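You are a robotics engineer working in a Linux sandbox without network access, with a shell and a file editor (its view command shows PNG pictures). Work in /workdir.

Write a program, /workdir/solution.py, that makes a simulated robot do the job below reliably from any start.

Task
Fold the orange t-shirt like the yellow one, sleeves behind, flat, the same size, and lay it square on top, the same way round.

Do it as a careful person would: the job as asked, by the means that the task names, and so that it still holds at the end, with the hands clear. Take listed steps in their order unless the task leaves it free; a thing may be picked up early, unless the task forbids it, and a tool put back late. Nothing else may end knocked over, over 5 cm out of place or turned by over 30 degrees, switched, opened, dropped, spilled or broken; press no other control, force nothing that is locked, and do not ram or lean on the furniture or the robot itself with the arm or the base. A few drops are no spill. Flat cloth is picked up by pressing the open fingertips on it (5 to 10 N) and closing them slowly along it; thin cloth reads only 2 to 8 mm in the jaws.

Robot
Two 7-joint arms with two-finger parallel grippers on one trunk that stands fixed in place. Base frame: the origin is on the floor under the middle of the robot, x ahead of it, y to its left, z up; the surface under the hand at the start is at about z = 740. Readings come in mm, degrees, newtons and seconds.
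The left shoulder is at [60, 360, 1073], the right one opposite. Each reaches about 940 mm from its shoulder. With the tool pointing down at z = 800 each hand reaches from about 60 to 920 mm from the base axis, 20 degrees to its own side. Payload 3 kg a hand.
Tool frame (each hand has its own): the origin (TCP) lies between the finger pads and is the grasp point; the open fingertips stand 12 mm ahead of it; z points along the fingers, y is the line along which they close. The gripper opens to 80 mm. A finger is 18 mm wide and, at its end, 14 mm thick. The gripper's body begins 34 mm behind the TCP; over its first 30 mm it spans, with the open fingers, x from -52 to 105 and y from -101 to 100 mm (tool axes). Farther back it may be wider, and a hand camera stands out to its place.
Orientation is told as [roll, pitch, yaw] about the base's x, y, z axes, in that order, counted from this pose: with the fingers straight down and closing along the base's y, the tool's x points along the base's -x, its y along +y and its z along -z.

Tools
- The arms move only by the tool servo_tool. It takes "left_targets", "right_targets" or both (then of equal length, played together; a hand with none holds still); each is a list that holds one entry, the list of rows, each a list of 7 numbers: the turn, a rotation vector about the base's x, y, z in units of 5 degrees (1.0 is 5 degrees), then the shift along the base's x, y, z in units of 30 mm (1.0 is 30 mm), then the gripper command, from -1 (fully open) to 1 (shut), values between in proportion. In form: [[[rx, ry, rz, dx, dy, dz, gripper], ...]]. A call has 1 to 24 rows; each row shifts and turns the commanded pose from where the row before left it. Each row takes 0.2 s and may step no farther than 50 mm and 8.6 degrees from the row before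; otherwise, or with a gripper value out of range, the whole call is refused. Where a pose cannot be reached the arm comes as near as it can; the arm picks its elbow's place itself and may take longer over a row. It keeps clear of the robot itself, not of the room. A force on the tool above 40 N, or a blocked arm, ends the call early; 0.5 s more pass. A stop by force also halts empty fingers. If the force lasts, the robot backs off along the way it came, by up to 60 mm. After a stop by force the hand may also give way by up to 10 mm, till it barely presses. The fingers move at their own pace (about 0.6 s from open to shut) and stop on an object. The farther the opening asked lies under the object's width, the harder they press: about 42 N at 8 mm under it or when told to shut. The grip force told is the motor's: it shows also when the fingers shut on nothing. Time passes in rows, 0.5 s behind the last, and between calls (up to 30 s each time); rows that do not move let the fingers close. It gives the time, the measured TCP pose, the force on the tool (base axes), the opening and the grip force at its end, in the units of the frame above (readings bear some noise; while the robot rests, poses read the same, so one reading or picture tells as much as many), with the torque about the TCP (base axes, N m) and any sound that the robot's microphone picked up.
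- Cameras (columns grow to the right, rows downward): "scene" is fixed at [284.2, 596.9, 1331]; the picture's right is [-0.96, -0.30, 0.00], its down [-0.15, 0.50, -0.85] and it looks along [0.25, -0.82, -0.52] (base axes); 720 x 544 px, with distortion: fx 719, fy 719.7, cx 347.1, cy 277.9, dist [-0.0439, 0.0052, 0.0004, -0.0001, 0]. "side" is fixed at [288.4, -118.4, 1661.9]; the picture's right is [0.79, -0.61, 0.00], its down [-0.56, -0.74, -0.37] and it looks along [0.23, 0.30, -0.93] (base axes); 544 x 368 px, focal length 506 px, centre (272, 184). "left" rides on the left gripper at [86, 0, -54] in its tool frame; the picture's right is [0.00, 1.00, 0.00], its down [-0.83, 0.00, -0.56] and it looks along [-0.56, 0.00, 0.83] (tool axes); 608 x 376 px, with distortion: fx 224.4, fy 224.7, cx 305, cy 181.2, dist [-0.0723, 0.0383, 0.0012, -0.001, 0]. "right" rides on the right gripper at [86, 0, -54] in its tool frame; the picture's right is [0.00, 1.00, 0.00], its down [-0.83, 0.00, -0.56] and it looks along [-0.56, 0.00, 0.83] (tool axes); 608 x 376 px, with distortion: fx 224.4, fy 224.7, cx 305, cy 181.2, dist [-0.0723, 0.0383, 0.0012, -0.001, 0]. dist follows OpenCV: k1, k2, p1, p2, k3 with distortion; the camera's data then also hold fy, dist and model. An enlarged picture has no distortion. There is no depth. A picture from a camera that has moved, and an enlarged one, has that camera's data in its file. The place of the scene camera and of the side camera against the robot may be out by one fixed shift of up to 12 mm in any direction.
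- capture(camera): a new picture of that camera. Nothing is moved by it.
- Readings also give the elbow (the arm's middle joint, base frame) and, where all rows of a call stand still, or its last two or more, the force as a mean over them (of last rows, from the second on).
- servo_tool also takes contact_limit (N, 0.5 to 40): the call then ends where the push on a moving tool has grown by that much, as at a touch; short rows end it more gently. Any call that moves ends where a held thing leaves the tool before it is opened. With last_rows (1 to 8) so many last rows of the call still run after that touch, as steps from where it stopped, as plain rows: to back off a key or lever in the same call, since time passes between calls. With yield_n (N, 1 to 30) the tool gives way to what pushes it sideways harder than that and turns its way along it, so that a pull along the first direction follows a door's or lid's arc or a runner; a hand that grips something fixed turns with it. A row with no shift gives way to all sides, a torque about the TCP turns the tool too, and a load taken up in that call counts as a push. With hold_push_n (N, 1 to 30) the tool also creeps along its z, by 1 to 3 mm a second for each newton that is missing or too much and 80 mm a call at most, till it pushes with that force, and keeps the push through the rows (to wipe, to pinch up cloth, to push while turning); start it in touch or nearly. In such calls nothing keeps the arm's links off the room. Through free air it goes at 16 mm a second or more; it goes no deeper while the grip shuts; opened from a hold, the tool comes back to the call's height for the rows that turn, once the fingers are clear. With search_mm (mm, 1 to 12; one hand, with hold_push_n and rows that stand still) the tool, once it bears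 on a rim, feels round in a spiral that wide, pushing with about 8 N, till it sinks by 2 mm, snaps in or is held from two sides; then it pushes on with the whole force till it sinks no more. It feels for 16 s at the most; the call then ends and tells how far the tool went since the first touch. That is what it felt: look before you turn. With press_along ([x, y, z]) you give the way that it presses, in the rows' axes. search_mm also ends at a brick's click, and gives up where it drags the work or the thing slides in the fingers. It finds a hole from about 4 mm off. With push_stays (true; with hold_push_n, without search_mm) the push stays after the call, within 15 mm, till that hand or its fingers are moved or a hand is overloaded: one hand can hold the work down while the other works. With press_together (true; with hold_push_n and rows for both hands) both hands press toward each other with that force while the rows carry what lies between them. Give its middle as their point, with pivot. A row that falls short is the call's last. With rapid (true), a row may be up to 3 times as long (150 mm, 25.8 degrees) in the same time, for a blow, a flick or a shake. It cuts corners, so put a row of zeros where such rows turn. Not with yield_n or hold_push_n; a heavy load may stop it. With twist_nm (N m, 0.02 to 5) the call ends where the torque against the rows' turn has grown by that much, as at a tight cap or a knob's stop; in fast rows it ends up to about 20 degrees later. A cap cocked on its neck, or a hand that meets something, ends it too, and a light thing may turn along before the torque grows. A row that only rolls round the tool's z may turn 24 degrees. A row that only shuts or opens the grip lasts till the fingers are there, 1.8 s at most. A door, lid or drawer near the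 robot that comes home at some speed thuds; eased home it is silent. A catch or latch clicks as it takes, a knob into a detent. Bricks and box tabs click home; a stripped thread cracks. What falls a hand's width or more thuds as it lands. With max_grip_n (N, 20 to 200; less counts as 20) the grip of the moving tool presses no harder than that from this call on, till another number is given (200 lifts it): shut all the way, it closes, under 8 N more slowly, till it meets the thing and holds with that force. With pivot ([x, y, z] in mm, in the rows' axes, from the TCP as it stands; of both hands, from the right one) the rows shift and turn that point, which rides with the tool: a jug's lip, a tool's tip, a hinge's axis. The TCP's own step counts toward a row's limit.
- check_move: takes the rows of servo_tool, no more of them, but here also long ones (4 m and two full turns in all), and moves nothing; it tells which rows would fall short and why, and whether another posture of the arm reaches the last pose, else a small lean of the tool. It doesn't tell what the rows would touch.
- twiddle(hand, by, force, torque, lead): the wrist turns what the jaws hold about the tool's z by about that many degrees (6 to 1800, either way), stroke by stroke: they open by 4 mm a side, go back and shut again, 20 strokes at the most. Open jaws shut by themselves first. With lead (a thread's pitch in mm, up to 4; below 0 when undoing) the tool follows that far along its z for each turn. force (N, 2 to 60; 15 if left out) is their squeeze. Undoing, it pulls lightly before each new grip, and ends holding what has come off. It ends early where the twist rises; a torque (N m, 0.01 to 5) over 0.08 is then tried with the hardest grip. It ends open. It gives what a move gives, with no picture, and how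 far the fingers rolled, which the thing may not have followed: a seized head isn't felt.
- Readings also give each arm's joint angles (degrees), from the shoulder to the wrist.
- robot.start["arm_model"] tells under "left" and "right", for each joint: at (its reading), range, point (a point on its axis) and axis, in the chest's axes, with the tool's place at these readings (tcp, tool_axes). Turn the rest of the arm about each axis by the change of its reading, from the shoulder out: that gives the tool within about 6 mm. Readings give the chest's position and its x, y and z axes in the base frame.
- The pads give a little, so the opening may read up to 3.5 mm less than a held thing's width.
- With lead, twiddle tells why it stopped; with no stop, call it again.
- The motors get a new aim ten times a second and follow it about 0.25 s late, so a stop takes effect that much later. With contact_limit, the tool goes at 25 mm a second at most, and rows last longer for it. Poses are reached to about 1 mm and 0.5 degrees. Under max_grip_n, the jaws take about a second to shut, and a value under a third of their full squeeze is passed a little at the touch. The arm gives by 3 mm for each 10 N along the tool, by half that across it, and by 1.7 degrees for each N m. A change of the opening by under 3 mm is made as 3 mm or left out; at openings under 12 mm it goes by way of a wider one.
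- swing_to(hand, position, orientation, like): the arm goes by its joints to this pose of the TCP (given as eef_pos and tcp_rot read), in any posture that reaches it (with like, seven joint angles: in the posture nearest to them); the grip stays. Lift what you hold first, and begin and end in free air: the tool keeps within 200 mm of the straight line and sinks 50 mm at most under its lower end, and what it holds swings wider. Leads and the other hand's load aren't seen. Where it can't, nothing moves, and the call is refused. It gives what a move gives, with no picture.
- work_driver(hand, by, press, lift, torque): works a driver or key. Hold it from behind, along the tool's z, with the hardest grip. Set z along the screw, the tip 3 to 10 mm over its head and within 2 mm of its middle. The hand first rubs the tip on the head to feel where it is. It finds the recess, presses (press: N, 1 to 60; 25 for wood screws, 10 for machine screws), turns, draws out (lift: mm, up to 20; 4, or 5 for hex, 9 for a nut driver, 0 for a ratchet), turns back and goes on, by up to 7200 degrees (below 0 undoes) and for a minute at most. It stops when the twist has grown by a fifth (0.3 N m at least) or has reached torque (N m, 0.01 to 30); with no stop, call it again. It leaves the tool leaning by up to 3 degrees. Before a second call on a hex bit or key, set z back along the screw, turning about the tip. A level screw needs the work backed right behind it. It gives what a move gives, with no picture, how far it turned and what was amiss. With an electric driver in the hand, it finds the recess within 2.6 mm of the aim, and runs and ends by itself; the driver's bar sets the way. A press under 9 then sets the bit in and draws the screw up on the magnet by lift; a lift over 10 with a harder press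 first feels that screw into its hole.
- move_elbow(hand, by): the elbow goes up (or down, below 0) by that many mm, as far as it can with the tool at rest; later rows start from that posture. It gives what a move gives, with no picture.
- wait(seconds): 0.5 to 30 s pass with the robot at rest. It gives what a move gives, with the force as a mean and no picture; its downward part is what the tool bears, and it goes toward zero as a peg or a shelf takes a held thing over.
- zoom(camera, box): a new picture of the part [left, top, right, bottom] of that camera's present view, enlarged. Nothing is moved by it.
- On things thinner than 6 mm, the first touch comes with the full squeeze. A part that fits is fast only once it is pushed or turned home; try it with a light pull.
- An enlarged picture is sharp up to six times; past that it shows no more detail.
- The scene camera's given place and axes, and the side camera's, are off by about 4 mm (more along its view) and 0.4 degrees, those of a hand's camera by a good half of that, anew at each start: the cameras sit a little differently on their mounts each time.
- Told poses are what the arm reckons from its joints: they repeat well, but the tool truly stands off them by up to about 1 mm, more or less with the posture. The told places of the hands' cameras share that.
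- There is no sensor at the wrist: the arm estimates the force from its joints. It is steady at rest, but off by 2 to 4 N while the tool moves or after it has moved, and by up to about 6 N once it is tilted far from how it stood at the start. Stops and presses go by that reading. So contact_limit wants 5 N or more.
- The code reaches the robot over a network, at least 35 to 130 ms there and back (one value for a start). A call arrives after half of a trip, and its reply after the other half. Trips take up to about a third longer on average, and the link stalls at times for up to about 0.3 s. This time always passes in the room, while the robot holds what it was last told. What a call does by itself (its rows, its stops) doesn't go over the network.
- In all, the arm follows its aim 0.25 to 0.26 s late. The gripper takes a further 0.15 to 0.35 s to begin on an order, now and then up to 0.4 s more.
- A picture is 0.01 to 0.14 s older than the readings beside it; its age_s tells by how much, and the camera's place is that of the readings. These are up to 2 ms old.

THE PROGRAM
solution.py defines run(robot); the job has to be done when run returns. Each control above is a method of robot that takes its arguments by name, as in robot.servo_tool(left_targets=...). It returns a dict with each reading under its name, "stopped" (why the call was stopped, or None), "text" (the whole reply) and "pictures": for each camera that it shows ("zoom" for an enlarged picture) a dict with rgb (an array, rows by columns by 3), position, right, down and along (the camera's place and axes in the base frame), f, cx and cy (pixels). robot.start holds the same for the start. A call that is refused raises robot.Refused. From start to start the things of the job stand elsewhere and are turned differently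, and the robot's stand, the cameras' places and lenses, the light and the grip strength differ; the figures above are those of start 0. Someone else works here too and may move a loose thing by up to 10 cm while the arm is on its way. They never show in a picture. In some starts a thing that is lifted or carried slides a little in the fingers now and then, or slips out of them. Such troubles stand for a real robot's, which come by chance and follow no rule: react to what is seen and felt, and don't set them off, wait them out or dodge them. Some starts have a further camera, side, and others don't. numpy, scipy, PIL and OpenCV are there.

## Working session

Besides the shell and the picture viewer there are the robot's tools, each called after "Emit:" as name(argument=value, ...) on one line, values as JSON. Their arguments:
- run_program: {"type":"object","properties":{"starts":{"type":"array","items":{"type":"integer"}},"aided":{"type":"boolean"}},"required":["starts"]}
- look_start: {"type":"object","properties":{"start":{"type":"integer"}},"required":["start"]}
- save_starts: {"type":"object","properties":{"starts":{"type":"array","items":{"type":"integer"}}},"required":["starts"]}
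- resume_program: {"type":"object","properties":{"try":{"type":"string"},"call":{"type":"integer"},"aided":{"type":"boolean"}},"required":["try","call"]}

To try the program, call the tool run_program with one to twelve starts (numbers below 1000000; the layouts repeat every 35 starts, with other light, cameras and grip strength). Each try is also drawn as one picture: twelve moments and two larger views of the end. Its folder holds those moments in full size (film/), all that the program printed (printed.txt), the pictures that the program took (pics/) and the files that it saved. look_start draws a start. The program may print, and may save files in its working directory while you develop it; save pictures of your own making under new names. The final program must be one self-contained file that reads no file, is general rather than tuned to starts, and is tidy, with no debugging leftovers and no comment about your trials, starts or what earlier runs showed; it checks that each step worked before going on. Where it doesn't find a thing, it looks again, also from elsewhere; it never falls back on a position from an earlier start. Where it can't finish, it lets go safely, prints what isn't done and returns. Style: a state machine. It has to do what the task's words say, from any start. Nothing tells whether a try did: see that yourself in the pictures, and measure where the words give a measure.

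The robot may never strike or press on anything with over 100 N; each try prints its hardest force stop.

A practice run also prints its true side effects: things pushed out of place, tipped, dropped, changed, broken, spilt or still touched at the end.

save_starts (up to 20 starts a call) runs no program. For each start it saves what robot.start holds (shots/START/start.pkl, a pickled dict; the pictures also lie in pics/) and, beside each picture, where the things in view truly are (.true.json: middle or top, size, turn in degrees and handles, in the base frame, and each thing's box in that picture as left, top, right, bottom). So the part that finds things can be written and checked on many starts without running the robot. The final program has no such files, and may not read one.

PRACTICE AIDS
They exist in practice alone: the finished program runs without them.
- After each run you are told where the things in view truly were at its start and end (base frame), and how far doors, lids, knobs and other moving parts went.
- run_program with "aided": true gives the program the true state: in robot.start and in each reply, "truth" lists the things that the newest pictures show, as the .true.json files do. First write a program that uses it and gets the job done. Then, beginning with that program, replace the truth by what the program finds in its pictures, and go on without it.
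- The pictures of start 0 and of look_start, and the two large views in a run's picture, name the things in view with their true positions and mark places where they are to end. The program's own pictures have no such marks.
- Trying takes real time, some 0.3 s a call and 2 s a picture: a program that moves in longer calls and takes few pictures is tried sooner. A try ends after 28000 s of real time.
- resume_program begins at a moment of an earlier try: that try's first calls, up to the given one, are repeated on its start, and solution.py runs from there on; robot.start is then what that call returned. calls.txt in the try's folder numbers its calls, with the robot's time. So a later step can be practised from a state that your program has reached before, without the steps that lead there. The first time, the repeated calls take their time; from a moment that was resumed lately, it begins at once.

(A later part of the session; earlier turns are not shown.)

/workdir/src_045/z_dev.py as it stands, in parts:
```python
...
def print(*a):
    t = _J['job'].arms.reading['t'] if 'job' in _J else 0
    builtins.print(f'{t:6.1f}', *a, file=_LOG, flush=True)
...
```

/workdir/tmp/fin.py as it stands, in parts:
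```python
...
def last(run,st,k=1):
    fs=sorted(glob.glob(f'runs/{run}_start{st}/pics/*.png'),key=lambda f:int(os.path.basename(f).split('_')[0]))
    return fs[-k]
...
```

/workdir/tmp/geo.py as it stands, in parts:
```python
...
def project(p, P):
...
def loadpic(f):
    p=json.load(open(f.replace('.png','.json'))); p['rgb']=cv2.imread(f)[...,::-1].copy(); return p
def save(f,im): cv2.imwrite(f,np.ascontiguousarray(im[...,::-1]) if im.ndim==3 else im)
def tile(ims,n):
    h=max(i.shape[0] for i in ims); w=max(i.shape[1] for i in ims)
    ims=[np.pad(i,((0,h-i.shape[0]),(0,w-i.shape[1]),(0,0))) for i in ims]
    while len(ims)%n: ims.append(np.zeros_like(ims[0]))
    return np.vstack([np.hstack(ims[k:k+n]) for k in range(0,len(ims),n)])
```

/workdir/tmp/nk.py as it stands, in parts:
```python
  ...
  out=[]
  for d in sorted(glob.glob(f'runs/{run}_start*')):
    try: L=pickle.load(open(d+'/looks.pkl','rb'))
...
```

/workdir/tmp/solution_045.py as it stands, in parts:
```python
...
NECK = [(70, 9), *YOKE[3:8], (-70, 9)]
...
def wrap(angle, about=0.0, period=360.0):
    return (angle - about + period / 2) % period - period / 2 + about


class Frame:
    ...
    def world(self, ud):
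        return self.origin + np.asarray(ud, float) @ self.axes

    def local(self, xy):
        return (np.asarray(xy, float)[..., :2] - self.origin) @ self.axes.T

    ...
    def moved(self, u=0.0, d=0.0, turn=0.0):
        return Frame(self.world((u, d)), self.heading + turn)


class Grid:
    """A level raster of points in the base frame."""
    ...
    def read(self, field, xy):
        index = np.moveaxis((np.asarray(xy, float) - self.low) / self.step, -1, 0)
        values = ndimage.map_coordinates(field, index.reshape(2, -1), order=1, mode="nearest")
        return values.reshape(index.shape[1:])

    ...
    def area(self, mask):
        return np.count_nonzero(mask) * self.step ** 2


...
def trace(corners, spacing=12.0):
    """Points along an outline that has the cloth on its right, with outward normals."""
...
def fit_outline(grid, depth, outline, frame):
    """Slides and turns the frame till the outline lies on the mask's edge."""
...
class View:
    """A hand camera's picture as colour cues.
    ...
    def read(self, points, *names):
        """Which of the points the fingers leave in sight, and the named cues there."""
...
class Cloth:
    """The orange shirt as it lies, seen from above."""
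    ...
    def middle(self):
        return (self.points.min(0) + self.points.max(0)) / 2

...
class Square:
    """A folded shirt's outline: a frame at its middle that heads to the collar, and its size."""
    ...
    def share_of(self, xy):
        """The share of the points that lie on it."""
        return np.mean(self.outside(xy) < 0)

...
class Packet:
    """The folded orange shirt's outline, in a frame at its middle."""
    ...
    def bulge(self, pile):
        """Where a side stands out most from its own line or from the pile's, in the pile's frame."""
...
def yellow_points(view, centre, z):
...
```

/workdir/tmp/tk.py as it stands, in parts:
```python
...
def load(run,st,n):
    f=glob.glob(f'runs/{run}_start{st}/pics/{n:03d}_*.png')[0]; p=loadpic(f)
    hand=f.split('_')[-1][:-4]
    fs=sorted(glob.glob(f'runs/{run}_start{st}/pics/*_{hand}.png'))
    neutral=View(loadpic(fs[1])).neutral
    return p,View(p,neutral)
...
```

```bash
cd /workdir && cat src/b_vision.py
```

```text
# ---------------------------------------------------------------- vision

class View:
    """A hand camera's picture as colour cues.

    red is 0 for wood and for grey things, high for orange and low for yellow and green;
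    warm is higher for wood than for grey things, and highest for dyed cloth;
    rich is high where a warm colour is also bright, as on the table against the floor;
    orange is above 0 on the shirt as it lies on the table;
    dyed is above 0 on the shirt as it hangs before the walls, however dark it is.
    """

    def __init__(self, picture, neutral=None):
        self.picture = picture
        smooth = cv2.GaussianBlur(np.float32(picture["rgb"]), (0, 0), 0.8)
        r, g, b = np.log(smooth + 4).transpose(2, 0, 1)
        red = r - g + 0.6 * np.maximum(b - g, -0.75)
        rich = np.log(np.maximum(smooth[..., 0] - smooth[..., 2], 4))
        self.neutral = np.median(red) if neutral is None else neutral
        red -= self.neutral
        self.cues = {"red": red, "warm": r - b, "rich": rich,
                     "orange": np.minimum.reduce([red - 0.15, (r - b - 0.7) / 2, r - 3.4]),
                     "dyed": np.minimum(r - g - self.neutral - 0.46, (r - b - 1.0) / 2)}

    def read(self, points, *names):
        """Which of the points the fingers leave in sight, and the named cues there."""
        pic = self.picture
        ray = np.asarray(points, float) - pic["position"]
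        x, y, z = (ray @ np.asarray(pic[axis]) for axis in ("right", "down", "along"))
        ahead = z > 1
        x, y = x / np.where(ahead, z, 1), y / np.where(ahead, z, 1)
        r2 = x * x + y * y
        hidden = (y > 0.72) | ((y > 0.22) & (abs(x) > 0.27) & (abs(x) < 0.62 + y))
        k1, k2, p1, p2, k3 = pic.get("dist", (0, 0, 0, 0, 0))
        scale = 1 + r2 * (k1 + r2 * (k2 + r2 * k3))
        col = pic["cx"] + pic["f"] * (x * scale + 2 * p1 * x * y + p2 * (r2 + 2 * x * x))
        row = pic["cy"] + pic.get("fy", pic["f"]) * (
            y * scale + p1 * (r2 + 2 * y * y) + 2 * p2 * x * y)
        rows, cols = pic["rgb"].shape[:2]
        seen = (ahead & ~hidden & (r2 < 3) & (col > 1) & (col < cols - 2)
                & (row > 1) & (row < rows - 2))
        return seen, *(ndimage.map_coordinates(self.cues[name], [row, col], order=1,
                                               mode="nearest") for name in names)


def is_pile(red):
    return red < -0.12


class Cloth:
    """The orange shirt as it lies, seen from above."""

    def __init__(self, view, centre, z):
        self.grid = Grid.around(centre, 400)
        seen, orange, red = view.read(self.grid.points(z), "orange", "red")
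        self.orange = largest(opened(seen & (orange > 0), 3))
        self.pile = self.grid.xy[opened(seen & is_pile(red), 7)]
        self.mask = ndimage.binary_fill_holes(self.orange)
        self.face_up = self.shows_print(self.mask)
        self.area = self.grid.area(self.mask)
        self.points = self.grid.xy[self.mask]
        self.depth = self.grid.depth(self.mask)
        self.whole = not (grown(self.mask, 5) & ~ndimage.binary_erosion(seen)).any()

    def shows_print(self, within):
        return self.grid.area(opened(within & ~self.orange, 11)) > 1200

    def middle(self):
        return (self.points.min(0) + self.points.max(0)) / 2

    def still_at(self, view, place):
        """Whether a close view shows cloth and bare table round the place as before."""
        near = np.linalg.norm(self.grid.xy - place[:2], axis=-1) < 70
        seen, orange = view.read(self.grid.points(place[2])[near], "orange")
        cloth = seen & self.orange[near] & (self.depth[near] > 10)
        bare = seen & (self.depth[near] < -25)
        changed = (cloth & (orange <= 0)) | (bare & (orange > 0))
        return changed.sum() <= 0.3 * (cloth | bare).sum()

    def find(self, shape):
        """Where a shape with one sleeve lies: frame of the collar, side of the sleeve, misfit."""
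        coarse = self.grid.xy[::4, ::4][self.depth[::4, ::4] > -30]
        origins = coarse[abs(self.grid.read(self.depth, coarse)) < 30]
        points, normals = trace(shape, 24)
        probes = np.vstack([points - 10 * normals, points + 10 * normals])
        wanted = np.repeat([10.0, -10.0], len(points))
        found = []
        for side in (1, -1):
            scores = []
            for heading in range(0, 360, 4):
                places = origins[:, None] + Frame((0, 0), heading).world(probes * (side, 1))
                cost = np.minimum(abs(self.grid.read(self.depth, places) - wanted), 15).mean(1)
                scores.append((cost.min(), heading, origins[np.argmin(cost)]))
            _, heading, origin = min(scores, key=lambda score: score[0])
            outline = trace(shape, 8)[0] * (side, 1)
            frame, errors = fit_outline(self.grid, self.depth, outline, Frame(origin, heading))
            found.append((frame, side, np.minimum(errors, 15).mean()))
        return min(found, key=lambda fit: fit[2])

    def lies_flat(self, guess):
        """The frame of the collar if the body lies flat and face down, else None."""
        frame, errors = fit_outline(self.grid, self.depth, trace(BODY, 10)[0], guess)
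        return None if self.face_up or np.percentile(errors, 85) > 14 else frame

    def collar_lies_out(self, frame, table):
        """Whether the collar is neither tucked under nor pushed back into a ruck."""
        outline = trace(YOKE[2:], 10)[0]
        outline = outline[table.read("inland", frame.world(outline)) > -8]
        if len(outline) < 6:
            return True
        collar, errors = fit_outline(self.grid, self.depth, outline, frame.moved(d=8))
        return errors.mean() < 3.9 and frame.local(collar.origin)[1] < 21

    def blunt_end(self):
        """Of a shirt drawn out by its diagonal, a place at the sleeve's end and its heading."""
        centred = self.points - self.points.mean(0)
        along = np.linalg.eigh(centred.T @ centred)[1][:, 1]
        ends = []
        for way in (along, -along):
            reach = centred @ way
            ends.append((np.count_nonzero(reach > reach.max() - 60),
                         self.points[reach > reach.max() - 36].mean(0), heading_of(way)))
        return max(ends, key=lambda end: end[0])[1:]

    def loose_corners(self, near_first):
        """Places just inside corners that stand out, with their headings."""
        centred = self.points - self.points.mean(0)
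        across = np.linalg.eigh(centred.T @ centred)[1][:, 0]
        far_side = wrap(heading_of(across), 0, 180)
        for heading in far_side + 180 * near_first + vec(0, 90, -90, 180, 45, -45, 135, -135):
            tip = self.points[np.argmax(centred @ direction(heading))]
            near = self.points[np.linalg.norm(self.points - tip, axis=1) < 45]
            yield tip + 18 * unit(near.mean(0) - tip), heading


class Table:
    """Where the table top is, and how far each place is from its edge and from things."""

    def __init__(self, views, earlier=None):
        self.grid = Grid((100, -800), (1250, 800), 4.0)
        wood, orange, yellow, sighted = np.zeros((4, *self.grid.xy.shape[:2]), bool)
        points = self.grid.points(TABLE)
        for view in views:
            seen, red, cue = view.read(points, "red", "orange")
            orange |= opened(seen & (cue > 0), 5)
            yellow |= opened(seen & is_pile(red), 5)
            sighted |= seen
        orange = hull(largest(orange))
        for view in views:
            wood |= self.bare_wood(grown(orange, 61), *view.read(points, "red", "warm", "rich"))
        top = earlier.inland > 0 if earlier else hull(opened(wood, 7) | orange)
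        covered = top & sighted & ~wood
        pile = largest(opened(covered & yellow, 15))
        # Narrow patches that are not wood are the arms' shadows.
        others = covered & ~grown(orange, 11) & ~grown(pile, 15)
        tall = opened(others, 11) & grown(opened(others, 27), 21)
        self.inland = self.grid.depth(top)
        self.room = self.grid.depth(~(tall | (grown(pile, 9) & ~wood)))
        self.headroom = self.grid.depth(~tall)
        self.shirt, self.pile = self.grid.xy[orange], self.grid.xy[pile]

    def read(self, field, xy):
        return self.grid.read(getattr(self, field), np.asarray(xy, float)[..., :2])

    @staticmethod
    def bare_wood(seed, seen, red, warm, rich):
        """The plain surface that spreads from the seed without crossing a sharp edge."""
        plain = seen & (abs(red) < 0.09)
        if np.count_nonzero(plain & seed) < 200:
            return np.zeros_like(seen)
        for cue, lowest in ((warm, -0.3), (rich, -0.55)):
            slope = ndimage.gaussian_gradient_magnitude(cue, 1.2)
            plain = plain & (cue > np.median(cue[plain & seed]) + lowest) & (slope < 0.03)
        labels, _ = ndimage.label(opened(plain, 5))
        share = np.bincount(labels[seed], minlength=2)[1:]
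        return grown(np.isin(labels, 1 + np.flatnonzero(share > 0.3 * share.max())), 5) & seen


class Square:
    """A folded shirt's outline: a frame at its middle that heads to the collar, and its size."""

    THIN_TIPS = 6.0

    def __init__(self, points):
        box = box_of(points, 0.0)[0]
        frame = max((box.moved(turn=turn) for turn in (0, 90, 180, -90)),
                    key=lambda frame: self.notch(frame.local(points)))
        self.frame = Frame(frame.world((0, self.THIN_TIPS / 2)), wrap(frame.heading))
        self.width, self.length = np.ptp(frame.local(points), axis=0) + (0, self.THIN_TIPS)

    def outside(self, xy):
        """How far the points lie outside the outline; below 0 they are inside."""
        return (abs(self.frame.local(xy)) - (self.width / 2, self.length / 2)).max(-1)

    def share_of(self, xy):
        """The share of the points that lie on it."""
        return np.mean(self.outside(xy) < 0)

    @staticmethod
    def notch(local):
        """How far the middle of the far end lies behind the points either side of it."""
        def end(u):
            return local[abs(local[:, 0] - u) < 12, 1].max(initial=0.0)
        return min(end(52), end(-52)) - end(0) + 0.05 * (np.ptp(local[:, 1]))


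Bulge = namedtuple("Bulge", "excess side line d")


class Packet:
    """The folded orange shirt's outline, in a frame at its middle."""

    def __init__(self, cloth, heading):
        self.cloth = cloth
        self.frame, self.width, self.length = box_of(cloth.points, heading)
        outline = hull(cloth.mask)
        self.face_up = cloth.shows_print(outline)
        self.filled = cloth.grid.area(outline) / (self.width * self.length)

    def matches(self, pile, within):
        return (self.face_up and self.filled > 0.82 and abs(self.width - pile.width) < within
                and abs(self.length - pile.length) < within)

    def collar_in_middle(self):
        """Whether the notch of the collar shows in the middle of the far end."""
        fits = [fit_outline(self.cloth.grid, self.cloth.depth, trace(NECK, 6)[0],
                            self.frame.moved(u, self.length / 2, 180)) for u in (-24, 0, 24)]
        collar, errors = min(fits, key=lambda fit: fit[1].mean())
        return (errors.mean() < 4.5 and abs(self.frame.local(collar.origin)[0]) < 20
                and abs(wrap(collar.heading - self.frame.heading, 0, 180)) < 9)

    def bulge(self, pile):
        """Where a side stands out most from its own line or from the pile's, in the pile's frame."""
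        local, stations = pile.frame.local(self.cloth.points), np.arange(-96, 97, 8)
        bulges = []
        for side in (1, -1):
            edge = vec(*((side * local[abs(local[:, 1] - d) < 4, 0]).max(initial=0) for d in stations))
            line = min(pile.width / 2, np.median(edge) + 2)
            excess = np.maximum(edge - line, 0.01)
            bulges.append(Bulge(excess.max(), side, line, np.average(stations, weights=excess ** 2)))
        return max(bulges)


def yellow_points(view, centre, z):
    grid = Grid.around(centre, 260, 1.5)
    seen, red, rich = view.read(grid.points(z), "red", "rich")
    pile = largest(opened(seen & is_pile(red), 7))
    if grid.area(pile) < 15000:
        return None
    top = largest(opened(pile & (rich > np.median(rich[pile]) - 0.7), 7))
    return grid.xy[top] if not (grown(top, 5) & ~seen).any() else None


def lowest_tip(views, top, plumb):
    """The lowest tip of the cloth that hangs from top, where all views agree on cloth.

    Of two tips that hang about as low, the one nearer the plumb line is the hem corner;
    plumb is the weight of that nearness.
    """
    ranges = np.arange(-140, 141, 3.5), np.arange(-140, 141, 3.5), np.arange(-570, -140, 3.0)
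    points = top + np.stack(np.meshgrid(*ranges, indexing="ij"), -1)
    solid = np.ones(points.shape[:3], bool)
    sightings = np.zeros(points.shape[:3], int)
    for view in views:
        seen, dyed = view.read(points[solid], "dyed")
        orange = seen & (dyed > 0)
        sightings[solid] += orange
        solid[solid] = orange | ~seen
    cloth = points[largest(ndimage.binary_opening(sightings * solid >= 3, np.ones((2, 2, 2))))]
    if len(cloth) < 2000:
        raise Trouble("no hanging shirt in sight")
    aside = np.linalg.norm(cloth[:, :2] - top[:2], axis=1)
    tip = cloth[np.argmin(cloth[:, 2] + plumb * aside)]
    near = cloth[np.linalg.norm(cloth - tip, axis=1) < 25]
    bottom = near[:, 2].min()
    return vec(*near[near[:, 2] < bottom + 7, :2].mean(0), bottom)
```

```bash
cd /workdir && cat src/a_base.py; cat tmp/fin2.py; cat tmp/fin.py; ls; ls tries | tail -30
```

```text
"""Fold the orange t-shirt like the yellow one and lay it on the pile.

The shirt is hung up by a sleeve and the opposite hem corner, which shakes it out, and is
laid down. It is then taken by the shoulders and drawn flat, face down. Sleeves and sides
are folded onto its back, the collar end is turned over onto the hem, and both hands carry
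the packet to the pile. The hand cameras check the outcome of every step.

Lengths are in mm, angles in degrees, forces in N.
"""
import re
from collections import Counter, namedtuple
from contextlib import suppress

import cv2
import numpy as np
from scipy import ndimage, optimize
from scipy.spatial.transform import Rotation

HANDS = ("left", "right")
SIDE = {"left": 1, "right": -1}
OTHER = {"left": "right", "right": "left"}
HAND_AT = {1: "left", -1: "right"}
TABLE = 740.0
TALL = TABLE + 86

# The flat shirt as (u, d): u across from its middle, d from the collar tips to the hem.
LENGTH = 430.0
HALF_WIDTH = 160.0
SHOULDER = (132.0, 38.0)
YOKE = [(195, 187), (247, 105), SHOULDER, (52, 0), (30, 13), (0, 18),
        (-30, 13), (-52, 0), (-115, 30)]
BODY = [(HALF_WIDTH, 215), (HALF_WIDTH, LENGTH), (-HALF_WIDTH, LENGTH), (-HALF_WIDTH, 215)]
FLANK = BODY[::-1] + YOKE[:3]
NECK = [(70, 9), *YOKE[3:8], (-70, 9)]
SHOULDER_GRIP = (146.0, 67.0)
SLEEVE_GRIP = (230.0, 111.0)
DIAGONAL = (425.0, 525.0)


class Trouble(Exception):
    """A step did not work."""


class Bump(Trouble):
    """A move was stopped by force."""


class Spoilt(Trouble):
    """The shirt lies so that the step cannot be tried again."""


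# ---------------------------------------------------------------- geometry

def vec(*values):
    return np.array(values, float)


def unit(v):
    return np.asarray(v, float) / np.linalg.norm(v)


def rot(roll=0.0, pitch=0.0, yaw=0.0):
    return Rotation.from_euler("xyz", [roll, pitch, yaw], degrees=True)


def heading_of(v):
    return float(np.degrees(np.arctan2(v[1], v[0])))


def direction(heading):
    return vec(np.cos(np.radians(heading)), np.sin(np.radians(heading)))


def wrap(angle, about=0.0, period=360.0):
    return (angle - about + period / 2) % period - period / 2 + about


class Frame:
    """Axes on the table: d runs along the heading and u to the left of it."""

    def __init__(self, origin, heading):
        self.origin = np.array(origin[:2], float)
        self.heading = float(heading)
        self.axes = np.array([direction(heading + 90), direction(heading)])

    def world(self, ud):
        return self.origin + np.asarray(ud, float) @ self.axes

    def local(self, xy):
        return (np.asarray(xy, float)[..., :2] - self.origin) @ self.axes.T

    def at(self, u, d, z):
        return vec(*self.world((u, d)), z)

    def moved(self, u=0.0, d=0.0, turn=0.0):
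        return Frame(self.world((u, d)), self.heading + turn)


class Grid:
    """A level raster of points in the base frame."""

    def __init__(self, low, high, step):
        self.low, self.step = vec(*low), step
        ranges = [np.arange(a, b, step) for a, b in zip(low, high)]
        self.xy = np.stack(np.meshgrid(*ranges, indexing="ij"), -1).astype(float)

    @classmethod
    def around(cls, centre, radius, step=2.0):
        return cls(vec(*centre[:2]) - radius, vec(*centre[:2]) + radius, step)

    def points(self, z):
        return np.dstack([self.xy, np.full(self.xy.shape[:2], z)])

    def read(self, field, xy):
        index = np.moveaxis((np.asarray(xy, float) - self.low) / self.step, -1, 0)
        values = ndimage.map_coordinates(field, index.reshape(2, -1), order=1, mode="nearest")
        return values.reshape(index.shape[1:])

    def depth(self, mask):
        """Signed distance to the mask's outline, positive inside."""
        inside, outside = (cv2.distanceTransform(np.uint8(m), cv2.DIST_L2, 5)
                           for m in (mask, ~mask))
        return np.clip(np.where(mask, inside - 0.5, 0.5 - outside), -1e3, 1e3) * self.step

    def area(self, mask):
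        return np.count_nonzero(mask) * self.step ** 2


def opened(mask, size):
    kernel = cv2.getStructuringElement(cv2.MORPH_ELLIPSE, (size, size))
    return cv2.morphologyEx(np.uint8(mask), cv2.MORPH_OPEN, kernel) > 0


def grown(mask, size):
    kernel = cv2.getStructuringElement(cv2.MORPH_ELLIPSE, (size, size))
    return cv2.dilate(np.uint8(mask), kernel) > 0


def largest(mask):
    labels, count = ndimage.label(mask)
    if count == 0:
        return mask
    return labels == 1 + np.argmax(np.bincount(labels.ravel())[1:])


def hull(mask):
    filled = np.zeros(mask.shape, np.uint8)
    if mask.any():
        cv2.fillConvexPoly(filled, cv2.convexHull(cv2.findNonZero(np.uint8(mask))), 1)
    return filled > 0


def box_of(points, heading):
    """The tightest rectangle: a frame at its middle, near the heading; width; length."""
    angle = cv2.minAreaRect(np.float32(points))[2]
    frame = Frame(points[0], wrap(angle, heading, 90))
    local = frame.local(points)
    low, high = local.min(0), local.max(0)
    return frame.moved(*(low + high) / 2), *(high - low)


def trace(corners, spacing=12.0):
    """Points along an outline that has the cloth on its right, with outward normals."""
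    points, normals = [], []
    for a, b in zip(np.array(corners[:-1], float), np.array(corners[1:], float)):
        count = max(1, round(np.linalg.norm(b - a) / spacing))
        along = unit(b - a)
        points += [a + (b - a) * (k + 0.5) / count for k in range(count)]
        normals += [(-along[1], along[0])] * count
    return np.array(points), np.array(normals)


def fit_outline(grid, depth, outline, frame):
    """Slides and turns the frame till the outline lies on the mask's edge."""
    def misfit(change):
        return grid.read(depth, frame.moved(*change).world(outline))

    best = optimize.least_squares(misfit, np.zeros(3), loss="cauchy", f_scale=4.0,
                                  x_scale=(1, 1, 0.3))
    return frame.moved(*best.x), np.abs(best.fun)
import sys,glob,os,re
sys.path.insert(0,'tmp')
from geo import *
from fin import last
exec(open('tmp/solution_045.py').read())
run=sys.argv[1]; P=eval(sys.argv[2]); ims=[]; res=0.85
for st,(x,y,t) in P.items():
    f=last(run,st); p=loadpic(f)
    fs=sorted(glob.glob(f'runs/{run}_start{st}/pics/*_left.png'))
    v=View(p,View(loadpic(fs[1])).neutral); c=Cloth(v,vec(x,y),792)
    F=Frame((x,y),t+90).moved(d=float(sys.argv[3]) if len(sys.argv)>3 else 0)
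    g=Grid((-160,-150),(160,150),res); W=F.world(g.xy[::-1,::-1,::-1])
    u,vv=project(p,np.dstack([W,np.full(W.shape[:2],792)]))
    im=cv2.remap(p['rgb'],u.astype('f4'),vv.astype('f4'),cv2.INTER_LINEAR).copy()
    im=np.clip(im*(150/im.mean(2).mean()) *0.8,0,255).astype('u1')
    px=lambda u,d:(int((150-u)/res),int((160-d)/res))
    cv2.rectangle(im,px(94.5,114.5),px(-94.5,-114.5),(0,255,255),1); cv2.rectangle(im,px(109.5,129.5),px(-109.5,-129.5),(255,255,255),1)
    cv2.putText(im,f'{st}',(4,16),0,0.55,(255,255,255),2); ims.append(im)
    pk=Packet(c,F.heading); l=F.local(c.points)
    fits=[fit_outline(c.grid,c.depth,trace(NECK,6)[0],pk.frame.moved(u,pk.length/2,180)) for u in (-24,0,24)]
    col,e=min(fits,key=lambda f:f[1].mean())
    print(st,'size',round(pk.width),round(pk.length),'turn',round(pk.frame.heading-F.heading,1),'L,far,R,near',(np.concatenate([l.max(0),-l.min(0)])-(94.5,114.5,94.5,114.5)).round(),'collar u',round(pk.frame.local(col.origin)[0]))
save('tmp/a.png',tile(ims,5))
import sys,glob,os,re
sys.path.insert(0,'tmp')
from geo import *
def last(run,st,k=1):
    fs=sorted(glob.glob(f'runs/{run}_start{st}/pics/*.png'),key=lambda f:int(os.path.basename(f).split('_')[0]))
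    return fs[-k]
if __name__=='__main__':
    run=sys.argv[1]; P=eval(sys.argv[2]); ims=[]
    res=float(sys.argv[3]) if len(sys.argv)>3 else 0.9
    for st,(x,y) in P.items():
        f=last(run,st); p=loadpic(f)
        im=ortho(p,x-170,x+170,y-170,y+170,794,res).copy()
        cv2.putText(im,f'{st} {os.path.basename(f)}',(4,16),0,0.55,(255,255,255),2)
        ims.append(im)
    save('tmp/a.png',tile(ims,4))
mk.sh
pics
runs
shots
solution.py
src
src_016
src_024
src_025
src_031
src_032
src_033
src_035
src_037
src_043
src_045
start0
tmpls: cannot access 'tries': No such file or directory
```

```bash
cd /workdir && ls runs/045_start2513 && for s in 3419 4162 3938 4516 5585 6350 2513 9034 3724 3752; do echo "== $s"; grep -v '^state' runs/045_start$s/printed.txt | head -20; grep '^state' runs/045_start$s/printed.txt | sed 's/state: //' | tr '\n' ' '; echo; done; nproc
```

```text
calls.txt
film
film.png
pics
printed.txt
solution.py
== 3419
edges beyond the pile's: [10. -0. 16. -3.]
edges beyond the pile's: [11. -1. 10. -3.]
edges beyond the pile's: [ 8. -0. 10. -2.]
edges beyond the pile's: [ 8. -0.  8. -3.]
The orange t-shirt lies folded on the pile.
begin pick_up take_corner lay_out draw_flat check_flat fold_sides turn_over carry smooth check_pile square_up check_pile square_up check_pile square_up check_pile push_pile_back 
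== 4162
edges beyond the pile's: [28. -7. 13.  5.]
edges beyond the pile's: [27. -7. 16.  6.]
edges beyond the pile's: [23. -6. 17.  5.]
edges beyond the pile's: [20. -7. 17.  6.]
edges beyond the pile's: [ 4.  5. 13.  3.]
edges beyond the pile's: [3. 5. 9. 3.]
edges beyond the pile's: [ 2.  6. 10.  3.]
edges beyond the pile's: [ 3.  4. 11.  4.]
The orange t-shirt lies folded on the pile.
begin pick_up take_corner lay_out draw_flat check_flat fold_sides turn_over carry smooth check_pile square_up check_pile square_up check_pile square_up check_pile take_off take_corner change_hands take_corner lay_out pick_up take_corner lay_out draw_flat check_flat fold_sides turn_over carry smooth check_pile square_up check_pile square_up check_pile square_up check_pile push_pile_back 
== 3938
edges beyond the pile's: [ 4. -4. 29.  5.]
edges beyond the pile's: [ 4. -3. 26.  5.]
edges beyond the pile's: [ 4. -2. 22.  5.]
edges beyond the pile's: [ 5. -2. 15.  5.]
edges beyond the pile's: [-7.  2. -1. 10.]
The orange t-shirt lies folded on the pile.
begin pick_up take_corner lay_out draw_flat check_flat fold_sides turn_over carry smooth check_pile square_up check_pile square_up check_pile square_up check_pile take_off take_corner change_hands take_corner lay_out pick_up take_corner lay_out draw_flat pick_up take_corner change_hands take_corner lay_out pick_up take_corner lay_out draw_flat check_flat fold_sides turn_over carry smooth check_pile push_pile_back 
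== 4516
edges beyond the pile's: [-8.  6.  8. -4.]
The orange t-shirt lies folded on the pile.
begin pick_up take_corner lay_out draw_flat check_flat fold_sides turn_over carry smooth check_pile push_pile_back 
== 5585
edges beyond the pile's: [-1. -5. 18.  8.]
edges beyond the pile's: [-2. -7. 15.  8.]
edges beyond the pile's: [-2. -5. 13.  8.]
edges beyond the pile's: [-1. -5. 14.  8.]
edges beyond the pile's: [-1. -4.  8.  6.]
edges beyond the pile's: [-1. -2.  4.  6.]
The orange t-shirt lies folded on the pile.
begin pick_up take_corner lay_out draw_flat check_flat fold_sides turn_over carry smooth check_pile square_up check_pile square_up check_pile square_up check_pile take_off take_corner change_hands take_corner lay_out pick_up take_corner lay_out draw_flat check_flat fold_sides turn_over carry smooth check_pile square_up check_pile push_pile_back 
== 6350
edges beyond the pile's: [ 6.  2.  8. -1.]
edges beyond the pile's: [ 6.  1.  5. -1.]
trouble: there is no room for the hands
edges beyond the pile's: [11.  6. -6.  2.]
edges beyond the pile's: [ 7.  8. -5.  2.]
edges beyond the pile's: [ 3.  7. -6.  1.]
The orange t-shirt lies folded on the pile.
begin pick_up take_corner lay_out draw_flat check_flat fold_sides turn_over carry smooth check_pile square_up check_pile take_off take_corner change_hands take_corner lay_out pick_up take_corner lay_out draw_flat pick_up take_corner lay_out draw_flat check_flat pick_up take_corner lay_out draw_flat check_flat fold_sides turn_over carry smooth check_pile square_up check_pile square_up check_pile push_pile_back 
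== 2513
edges beyond the pile's: [-15.  -9.  13.   9.]
edges beyond the pile's: [-15.  -7.  11.   8.]
edges beyond the pile's: [-16.  -7.   9.   9.]
The orange t-shirt lies folded on the pile.
begin pick_up take_corner lay_out draw_flat check_flat fold_sides turn_over carry draw_pile_near carry smooth check_pile square_up check_pile square_up check_pile push_pile_back push_pile_back 
== 9034
edges beyond the pile's: [-6. -2.  4. -1.]
The orange t-shirt lies folded on the pile.
begin pick_up take_corner lay_out draw_flat check_flat fold_sides turn_over carry smooth check_pile push_pile_back 
== 3724
edges beyond the pile's: [ 7.  1.  3. -1.]
edges beyond the pile's: [ 1.  3.  3. -0.]
The orange t-shirt lies folded on the pile.
begin pick_up take_corner lay_out draw_flat check_flat fold_sides turn_over carry draw_pile_near carry smooth check_pile square_up check_pile push_pile_back push_pile_back 
== 3752
edges beyond the pile's: [-2.  3. -2.  1.]
edges beyond the pile's: [-12.  -1.   9.   6.]
edges beyond the pile's: [-28.  -6.  24.   9.]
edges beyond the pile's: [ 6. -8.  5.  2.]
The orange t-shirt lies folded on the pile.
begin pick_up take_corner lay_out draw_flat check_flat fold_sides turn_over carry smooth check_pile square_up check_pile square_up check_pile take_off take_corner change_hands take_corner lay_out pick_up take_corner lay_out draw_flat check_flat fold_sides turn_over carry smooth check_pile push_pile_back 
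2
```

```bash
cd /workdir && cat tmp/pp.py; cat tmp/geo.py; cat tmp/ed.py; cat mk.sh; tail -5 runs/045_start2513/calls.txt | cut -c1-200; ls runs/045_start2513/pics | tail -12
```

```text
import sys,glob
sys.path.insert(0,'tmp')
from geo import *
run=sys.argv[1]; L=eval(sys.argv[2]); res=float(sys.argv[3]); nc=int(sys.argv[4]); R=int(sys.argv[5]) if len(sys.argv)>5 else 170
ims=[]
for st,n,x,y,z in L:
    f=glob.glob(f'runs/{run}_start{st}/pics/{n:03d}_*.png')[0]; p=loadpic(f)
    im=ortho(p,x-R,x+R,y-R,y+R,z,res).copy()
    cv2.putText(im,f'{st} {n}',(4,16),0,0.55,(255,255,255),2); ims.append(im)
save('tmp/a.png',tile(ims,nc))
import numpy as np, cv2, pickle, json, glob
def project(p, P):
    P=np.asarray(P,float); d=P-np.asarray(p['position'])
    x=d@np.asarray(p['right']); y=d@np.asarray(p['down']); z=d@np.asarray(p['along'])
    ok=z>1
    z=np.where(ok,z,1); x=x/z; y=y/z
    r2=x*x+y*y
    if 'dist' in p and p['dist'] is not None:
        k1,k2,p1,p2,k3=p['dist']
        s=1+k1*r2+k2*r2*r2+k3*r2**3
        x,y=x*s+2*p1*x*y+p2*(r2+2*x*x), y*s+p1*(r2+2*y*y)+2*p2*x*y
    u=p['f']*x+p['cx']; v=p.get('fy',p['f'])*y+p['cy']
    u=np.where(ok&(r2<4),u,-1e4)
    return u,v
def ortho(p, x0,x1,y0,y1,z,res=2.0):
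    xs=np.arange(x1,x0,-res); ys=np.arange(y1,y0,-res)
    X,Y=np.meshgrid(xs,ys,indexing='ij')
    u,v=project(p,np.stack([X,Y,np.full_like(X,z)],-1))
    return cv2.remap(p['rgb'],u.astype('f4'),v.astype('f4'),cv2.INTER_LINEAR)
def truth(i):
    th={}
    for f in glob.glob(f'shots/{i}/pics/*.true.json'):
        for t in json.load(open(f))['things']: th[t['name']]=t
    return th
def loadpic(f):
    p=json.load(open(f.replace('.png','.json'))); p['rgb']=cv2.imread(f)[...,::-1].copy(); return p
def save(f,im): cv2.imwrite(f,np.ascontiguousarray(im[...,::-1]) if im.ndim==3 else im)
def tile(ims,n):
    h=max(i.shape[0] for i in ims); w=max(i.shape[1] for i in ims)
    ims=[np.pad(i,((0,h-i.shape[0]),(0,w-i.shape[1]),(0,0))) for i in ims]
    while len(ims)%n: ims.append(np.zeros_like(ims[0]))
    return np.vstack([np.hstack(ims[k:k+n]) for k in range(0,len(ims),n)])
def sub(f,a,b,n=1):
    s=open(f).read(); assert s.count(a)>=1,(f,a); assert n==0 or s.count(a)==n,(f,a,s.count(a)); open(f,'w').write(s.replace(a,b))
def cut(f,a,b,new):
    s=open(f).read(); i=s.index(a); j=s.index(b,i+1) if b else len(s); open(f,'w').write(s[:i]+new+s[j:])
A,B,C,D,Z='src/a_base.py','src/b_vision.py','src/c_motion.py','src/d_job.py','src/z_dev.py'
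cd /workdir; cat src/a_base.py src/b_vision.py src/c_motion.py src/d_job.py $@ > solution.py; python -m pyflakes solution.py 2>/dev/null; python -c "exec(compile(open('solution.py').read().replace(\"open('log.txt', 'w')\",'None'),'s','exec'))"
155 282.4 s servo_tool
156 283.6 s servo_tool
157 285.3 s servo_tool
158 289.1 s servo_tool
159 289.1 s capture
143_right.json
143_right.png
168_left.json
168_left.png
173_left.json
173_left.png
179_left.json
179_left.png
181_left.json
181_left.png
190_left.json
190_left.png
```

```bash
cd /workdir && cat > tmp/prof.py <<'E'
import sys,glob,os
sys.path.insert(0,'tmp')
from geo import *
from fin import last
exec(open('tmp/solution_045.py').read())
ims=[]
for run in ('045','043'):
  for d in sorted(glob.glob(f'runs/{run}_start*')):
    st=int(d.split('start')[1])
    if st in (1429,1433): continue
    f=last(run,st); p=loadpic(f)
    fs=sorted(glob.glob(f'{d}/pics/*_left.png'))
    v=View(p,View(loadpic(fs[1])).neutral)
    pos,al=np.array(p['position']),np.array(p['along']); g=pos+al*(792-pos[2])/al[2]
    c=Cloth(v,g,792); c=Cloth(v,c.middle(),792)
    pk=max((Packet(c,h) for h in (0,90)),key=lambda k:k.length)
    def colfit(pk):
        fits=[fit_outline(c.grid,c.depth,trace(NECK,6)[0],pk.frame.moved(u,pk.length/2,180)) for u in (-24,0,24)]
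        return min(fits,key=lambda f:f[1].mean())
    pk=min((pk,Packet(c,pk.frame.heading+180)),key=lambda k:colfit(k)[1].mean())
    col,e=colfit(pk)
    l=pk.frame.local(c.points); S=np.arange(-96,97,8); out=[]
    for side in (1,-1):
        edge=np.array([(side*l[abs(l[:,1]-s)<4,0]).max(initial=0) for s in S])
        out.append(edge)
    print(run,st,'w,l',round(pk.width),round(pk.length),'fill',round(pk.filled,3),round(c.grid.area(c.mask)/pk.width/pk.length,3),'collar',round(pk.frame.local(col.origin)[0]),round(e.mean(),1),'ptp',[round(np.ptp(e_[2:-2])) for e_ in out],[round(np.ptp(e_)) for e_ in out],'yellow',len(c.pile)*4)
    F=pk.frame; res=1.1
    g=Grid((-150,-140),(150,140),res); W=F.world(g.xy[::-1,::-1,::-1])
    u,vv=project(p,np.dstack([W,np.full(W.shape[:2],792)]))
    im=cv2.remap(p['rgb'],u.astype('f4'),vv.astype('f4'),cv2.INTER_LINEAR).copy()
    im=np.clip(im*(150/im.mean(2).mean()) *0.8,0,255).astype('u1')
    cv2.putText(im,f'{st}',(4,16),0,0.55,(255,255,255),2); ims.append(im)
save('tmp/a.png',tile(ims,5))
E
time python tmp/prof.py
```

```text
045 2513 w,l 180 225 fill 0.893 0.837 collar 13 0.9 ptp [5, 36] [5, 38] yellow 360
045 3419 w,l 201 221 fill 0.878 0.831 collar 7 1.6 ptp [30, 20] [30, 28] yellow 0
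045 3724 w,l 198 229 fill 0.909 0.869 collar -11 2.2 ptp [20, 15] [20, 19] yellow 0
045 3752 w,l 195 230 fill 0.924 0.881 collar -14 2.2 ptp [6, 21] [8, 32] yellow 0
045 3938 w,l 178 241 fill 0.94 0.905 collar 2 2.4 ptp [5, 12] [7, 12] yellow 0
045 4162 w,l 200 238 fill 0.896 0.833 collar 19 1.5 ptp [7, 41] [7, 41] yellow 472
045 4516 w,l 188 232 fill 0.926 0.633 collar -6 2.6 ptp [4, 18] [8, 26] yellow 0
045 5585 w,l 193 232 fill 0.905 0.86 collar -13 1.8 ptp [7, 26] [8, 30] yellow 0
045 6350 w,l 185 231 fill 0.952 0.907 collar -9 1.9 ptp [7, 13] [8, 16] yellow 0
045 9034 w,l 189 228 fill 0.924 0.874 collar 6 1.4 ptp [6, 23] [8, 27] yellow 0
043 1406 w,l 188 239 fill 0.942 0.883 collar -6 2.3 ptp [8, 22] [10, 29] yellow 0
043 1412 w,l 196 237 fill 0.941 0.874 collar 4 0.7 ptp [13, 20] [13, 25] yellow 0
043 1414 w,l 192 240 fill 0.91 0.868 collar -6 2.0 ptp [9, 15] [12, 25] yellow 0
043 1418 w,l 180 234 fill 0.952 0.903 collar -1 2.0 ptp [4, 13] [4, 13] yellow 0
043 1419 w,l 204 243 fill 0.917 0.864 collar 1 1.0 ptp [20, 16] [33, 17] yellow 0
043 1422 w,l 192 239 fill 0.934 0.893 collar 4 2.0 ptp [5, 20] [7, 25] yellow 0
043 1425 w,l 193 227 fill 0.919 0.883 collar -17 2.5 ptp [20, 13] [21, 14] yellow 0
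043 1430 w,l 188 242 fill 0.935 0.881 collar -15 2.3 ptp [6, 21] [7, 23] yellow 0
043 1432 w,l 179 230 fill 0.924 0.88 collar -3 1.5 ptp [7, 18] [8, 23] yellow 0
043 1434 w,l 201 246 fill 0.926 0.887 collar 2 1.5 ptp [5, 23] [6, 23] yellow 820
real	0m3.699s
user	0m3.584s
sys	0m0.198s
```

View /workdir/tmp/a.png

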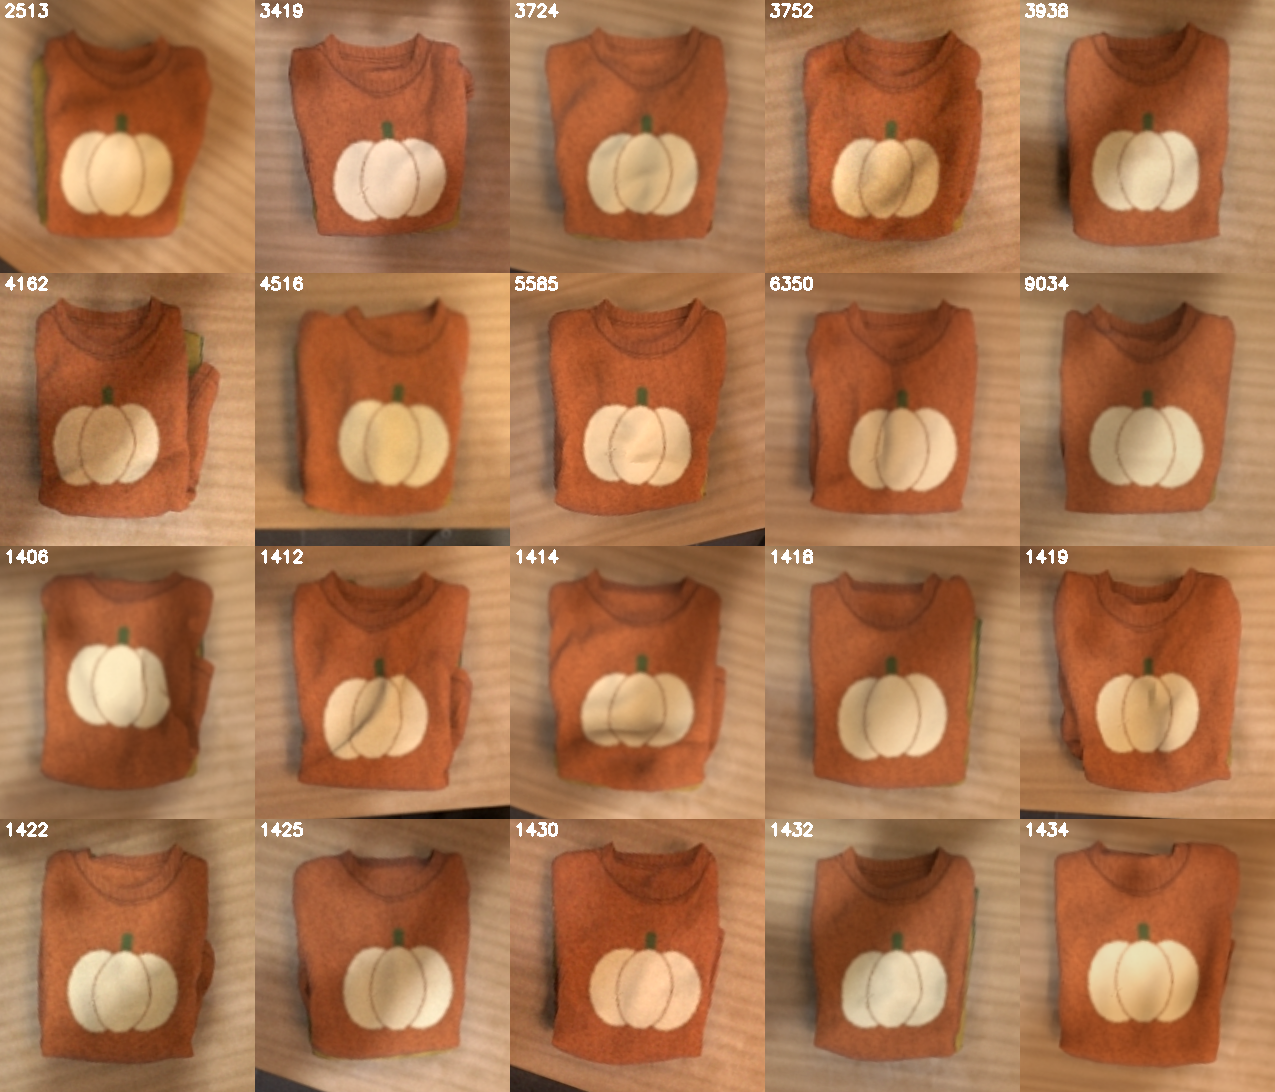

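```bash
cd /workdir && cat > tmp/prof2.py <<'E'
import sys,glob,os
sys.path.insert(0,'tmp')
from geo import *
exec(open('tmp/solution_045.py').read())
ims=[]
for run in ('045','043'):
  for d in sorted(glob.glob(f'runs/{run}_start*')):
    st=int(d.split('start')[1])
    fs=sorted(glob.glob(f'{d}/pics/*.png'),key=lambda f:int(os.path.basename(f).split('_')[0]))
    fs=[f for f in fs if f.endswith(('left.png','right.png'))]
    neutral=View(loadpic([f for f in fs if 'left' in f][1])).neutral
    printed=[np.array(re.findall(r'-?\d+',l),float) for l in open(d+'/printed.txt') if l.startswith('edges')]
    states=[l.split()[1] for l in open(d+'/printed.txt') if l.startswith('state')]
    nxt=[b for a,b in zip(states,states[1:]) if a=='check_pile']
    pile=None; k=0
    for f in fs[5:]:
        p=json.load(open(f.replace('.png','.json')))
        pos,al=np.array(p['position']),np.array(p['along'])
        if al[2]>-0.6 or pos[2]<950: continue
        p=loadpic(f); v=View(p,neutral)
        g=pos+al*(792-pos[2])/al[2]
        if 'left' in f:
            y=yellow_points(v,g,763)
            if y is not None and len(y)*2.25>33000 and np.linalg.norm(y.mean(0)-g[:2])<75 and pos[2]<1130:
                pile=Square(y); continue
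        if pile is None or k>=len(printed): continue
        c=Cloth(v,pile.frame.origin,792)
        if c.area<20000 or pile.share_of(c.points)<0.6: continue
        l=pile.frame.local(c.points)
        beyond=np.concatenate([l.max(0),-l.min(0)])-np.tile((pile.width,pile.length),2)/2
        if abs(beyond-printed[k]).max()>7: continue
        pk=Packet(c,pile.frame.heading)
        fits=[fit_outline(c.grid,c.depth,trace(NECK,6)[0],pk.frame.moved(u,pk.length/2,180)) for u in (-24,0,24)]
        col,e=min(fits,key=lambda f:f[1].mean())
        S=np.arange(-96,97,8); E=[np.array([(side*l[abs(l[:,1]-s)<4,0]).max(initial=0) for s in S]) for side in (1,-1)]
        if nxt[k]!='square_up' or k==0 or nxt[k-1]!='square_up':
          print(run,st,k,nxt[k][:9],printed[k],beyond.round(),'pile',round(pile.width),'short',[round(pile.width/2-e_[2:-2].min()) for e_ in E],'med',[round(np.median(e_)-pile.width/2) for e_ in E],'step',[round(abs(e_[5:-2]-e_[2:-5]).max()) for e_ in E],'bulge',round(pk.bulge(pile).excess),'collar',round(pk.frame.local(col.origin)[0]),round(pile.frame.local(col.origin)[0]),round(e.mean(),1),round(wrap(col.heading-pk.frame.heading,0,180)),'turn',round(pk.frame.heading-pile.frame.heading))
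        if nxt[k]=='take_off' or st in (2513,4162) and nxt[k]!='square_up':
            F=pile.frame; res=1.1
            g=Grid((-150,-140),(150,140),res); W=F.world(g.xy[::-1,::-1,::-1])
            u,vv=project(p,np.dstack([W,np.full(W.shape[:2],792)]))
            im=cv2.remap(p['rgb'],u.astype('f4'),vv.astype('f4'),cv2.INTER_LINEAR).copy()
            im=np.clip(im*(150/im.mean(2).mean()) *0.8,0,255).astype('u1')
            px=lambda u,d:(int((140-u)/res),int((150-d)/res))
            cv2.rectangle(im,px(pile.width/2,pile.length/2),px(-pile.width/2,-pile.length/2),(0,255,255),1)
            cv2.putText(im,f'{st} {k} {nxt[k][:4]}',(4,16),0,0.55,(255,255,255),2); ims.append(im)
        k+=1
    if k!=len(printed): print(run,st,'only',k,'of',len(printed))
save('tmp/a.png',tile(ims,5))
E
time python tmp/prof2.py
```

```text
045 2513 only 0 of 3
045 3419 only 0 of 4
045 3724 only 0 of 2
045 3752 only 0 of 4
045 3938 only 0 of 5
045 4162 only 0 of 8
045 4516 only 0 of 1
045 5585 only 0 of 6
045 6350 only 0 of 5
045 9034 only 0 of 1
043 1406 only 0 of 1
043 1412 only 0 of 2
043 1414 only 0 of 1
043 1418 only 0 of 1
043 1419 only 0 of 5
043 1422 only 0 of 1
043 1425 only 0 of 2
043 1429 only 0 of 1
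043 1430 only 0 of 1
043 1432 only 0 of 1
043 1433 only 0 of 8
043 1434 only 0 of 1
Traceback (most recent call last):
  File "/workdir/tmp/prof2.py", line 49, in <module>
    save('tmp/a.png',tile(ims,5))
                     ~~~~^^^^^^^
  File "/workdir/tmp/geo.py", line 29, in tile
    h=max(i.shape[0] for i in ims); w=max(i.shape[1] for i in ims)
ValueError: max() iterable argument is empty

real	0m16.803s
user	0m14.342s
sys	0m0.694s
```

View /workdir/tmp/a.png

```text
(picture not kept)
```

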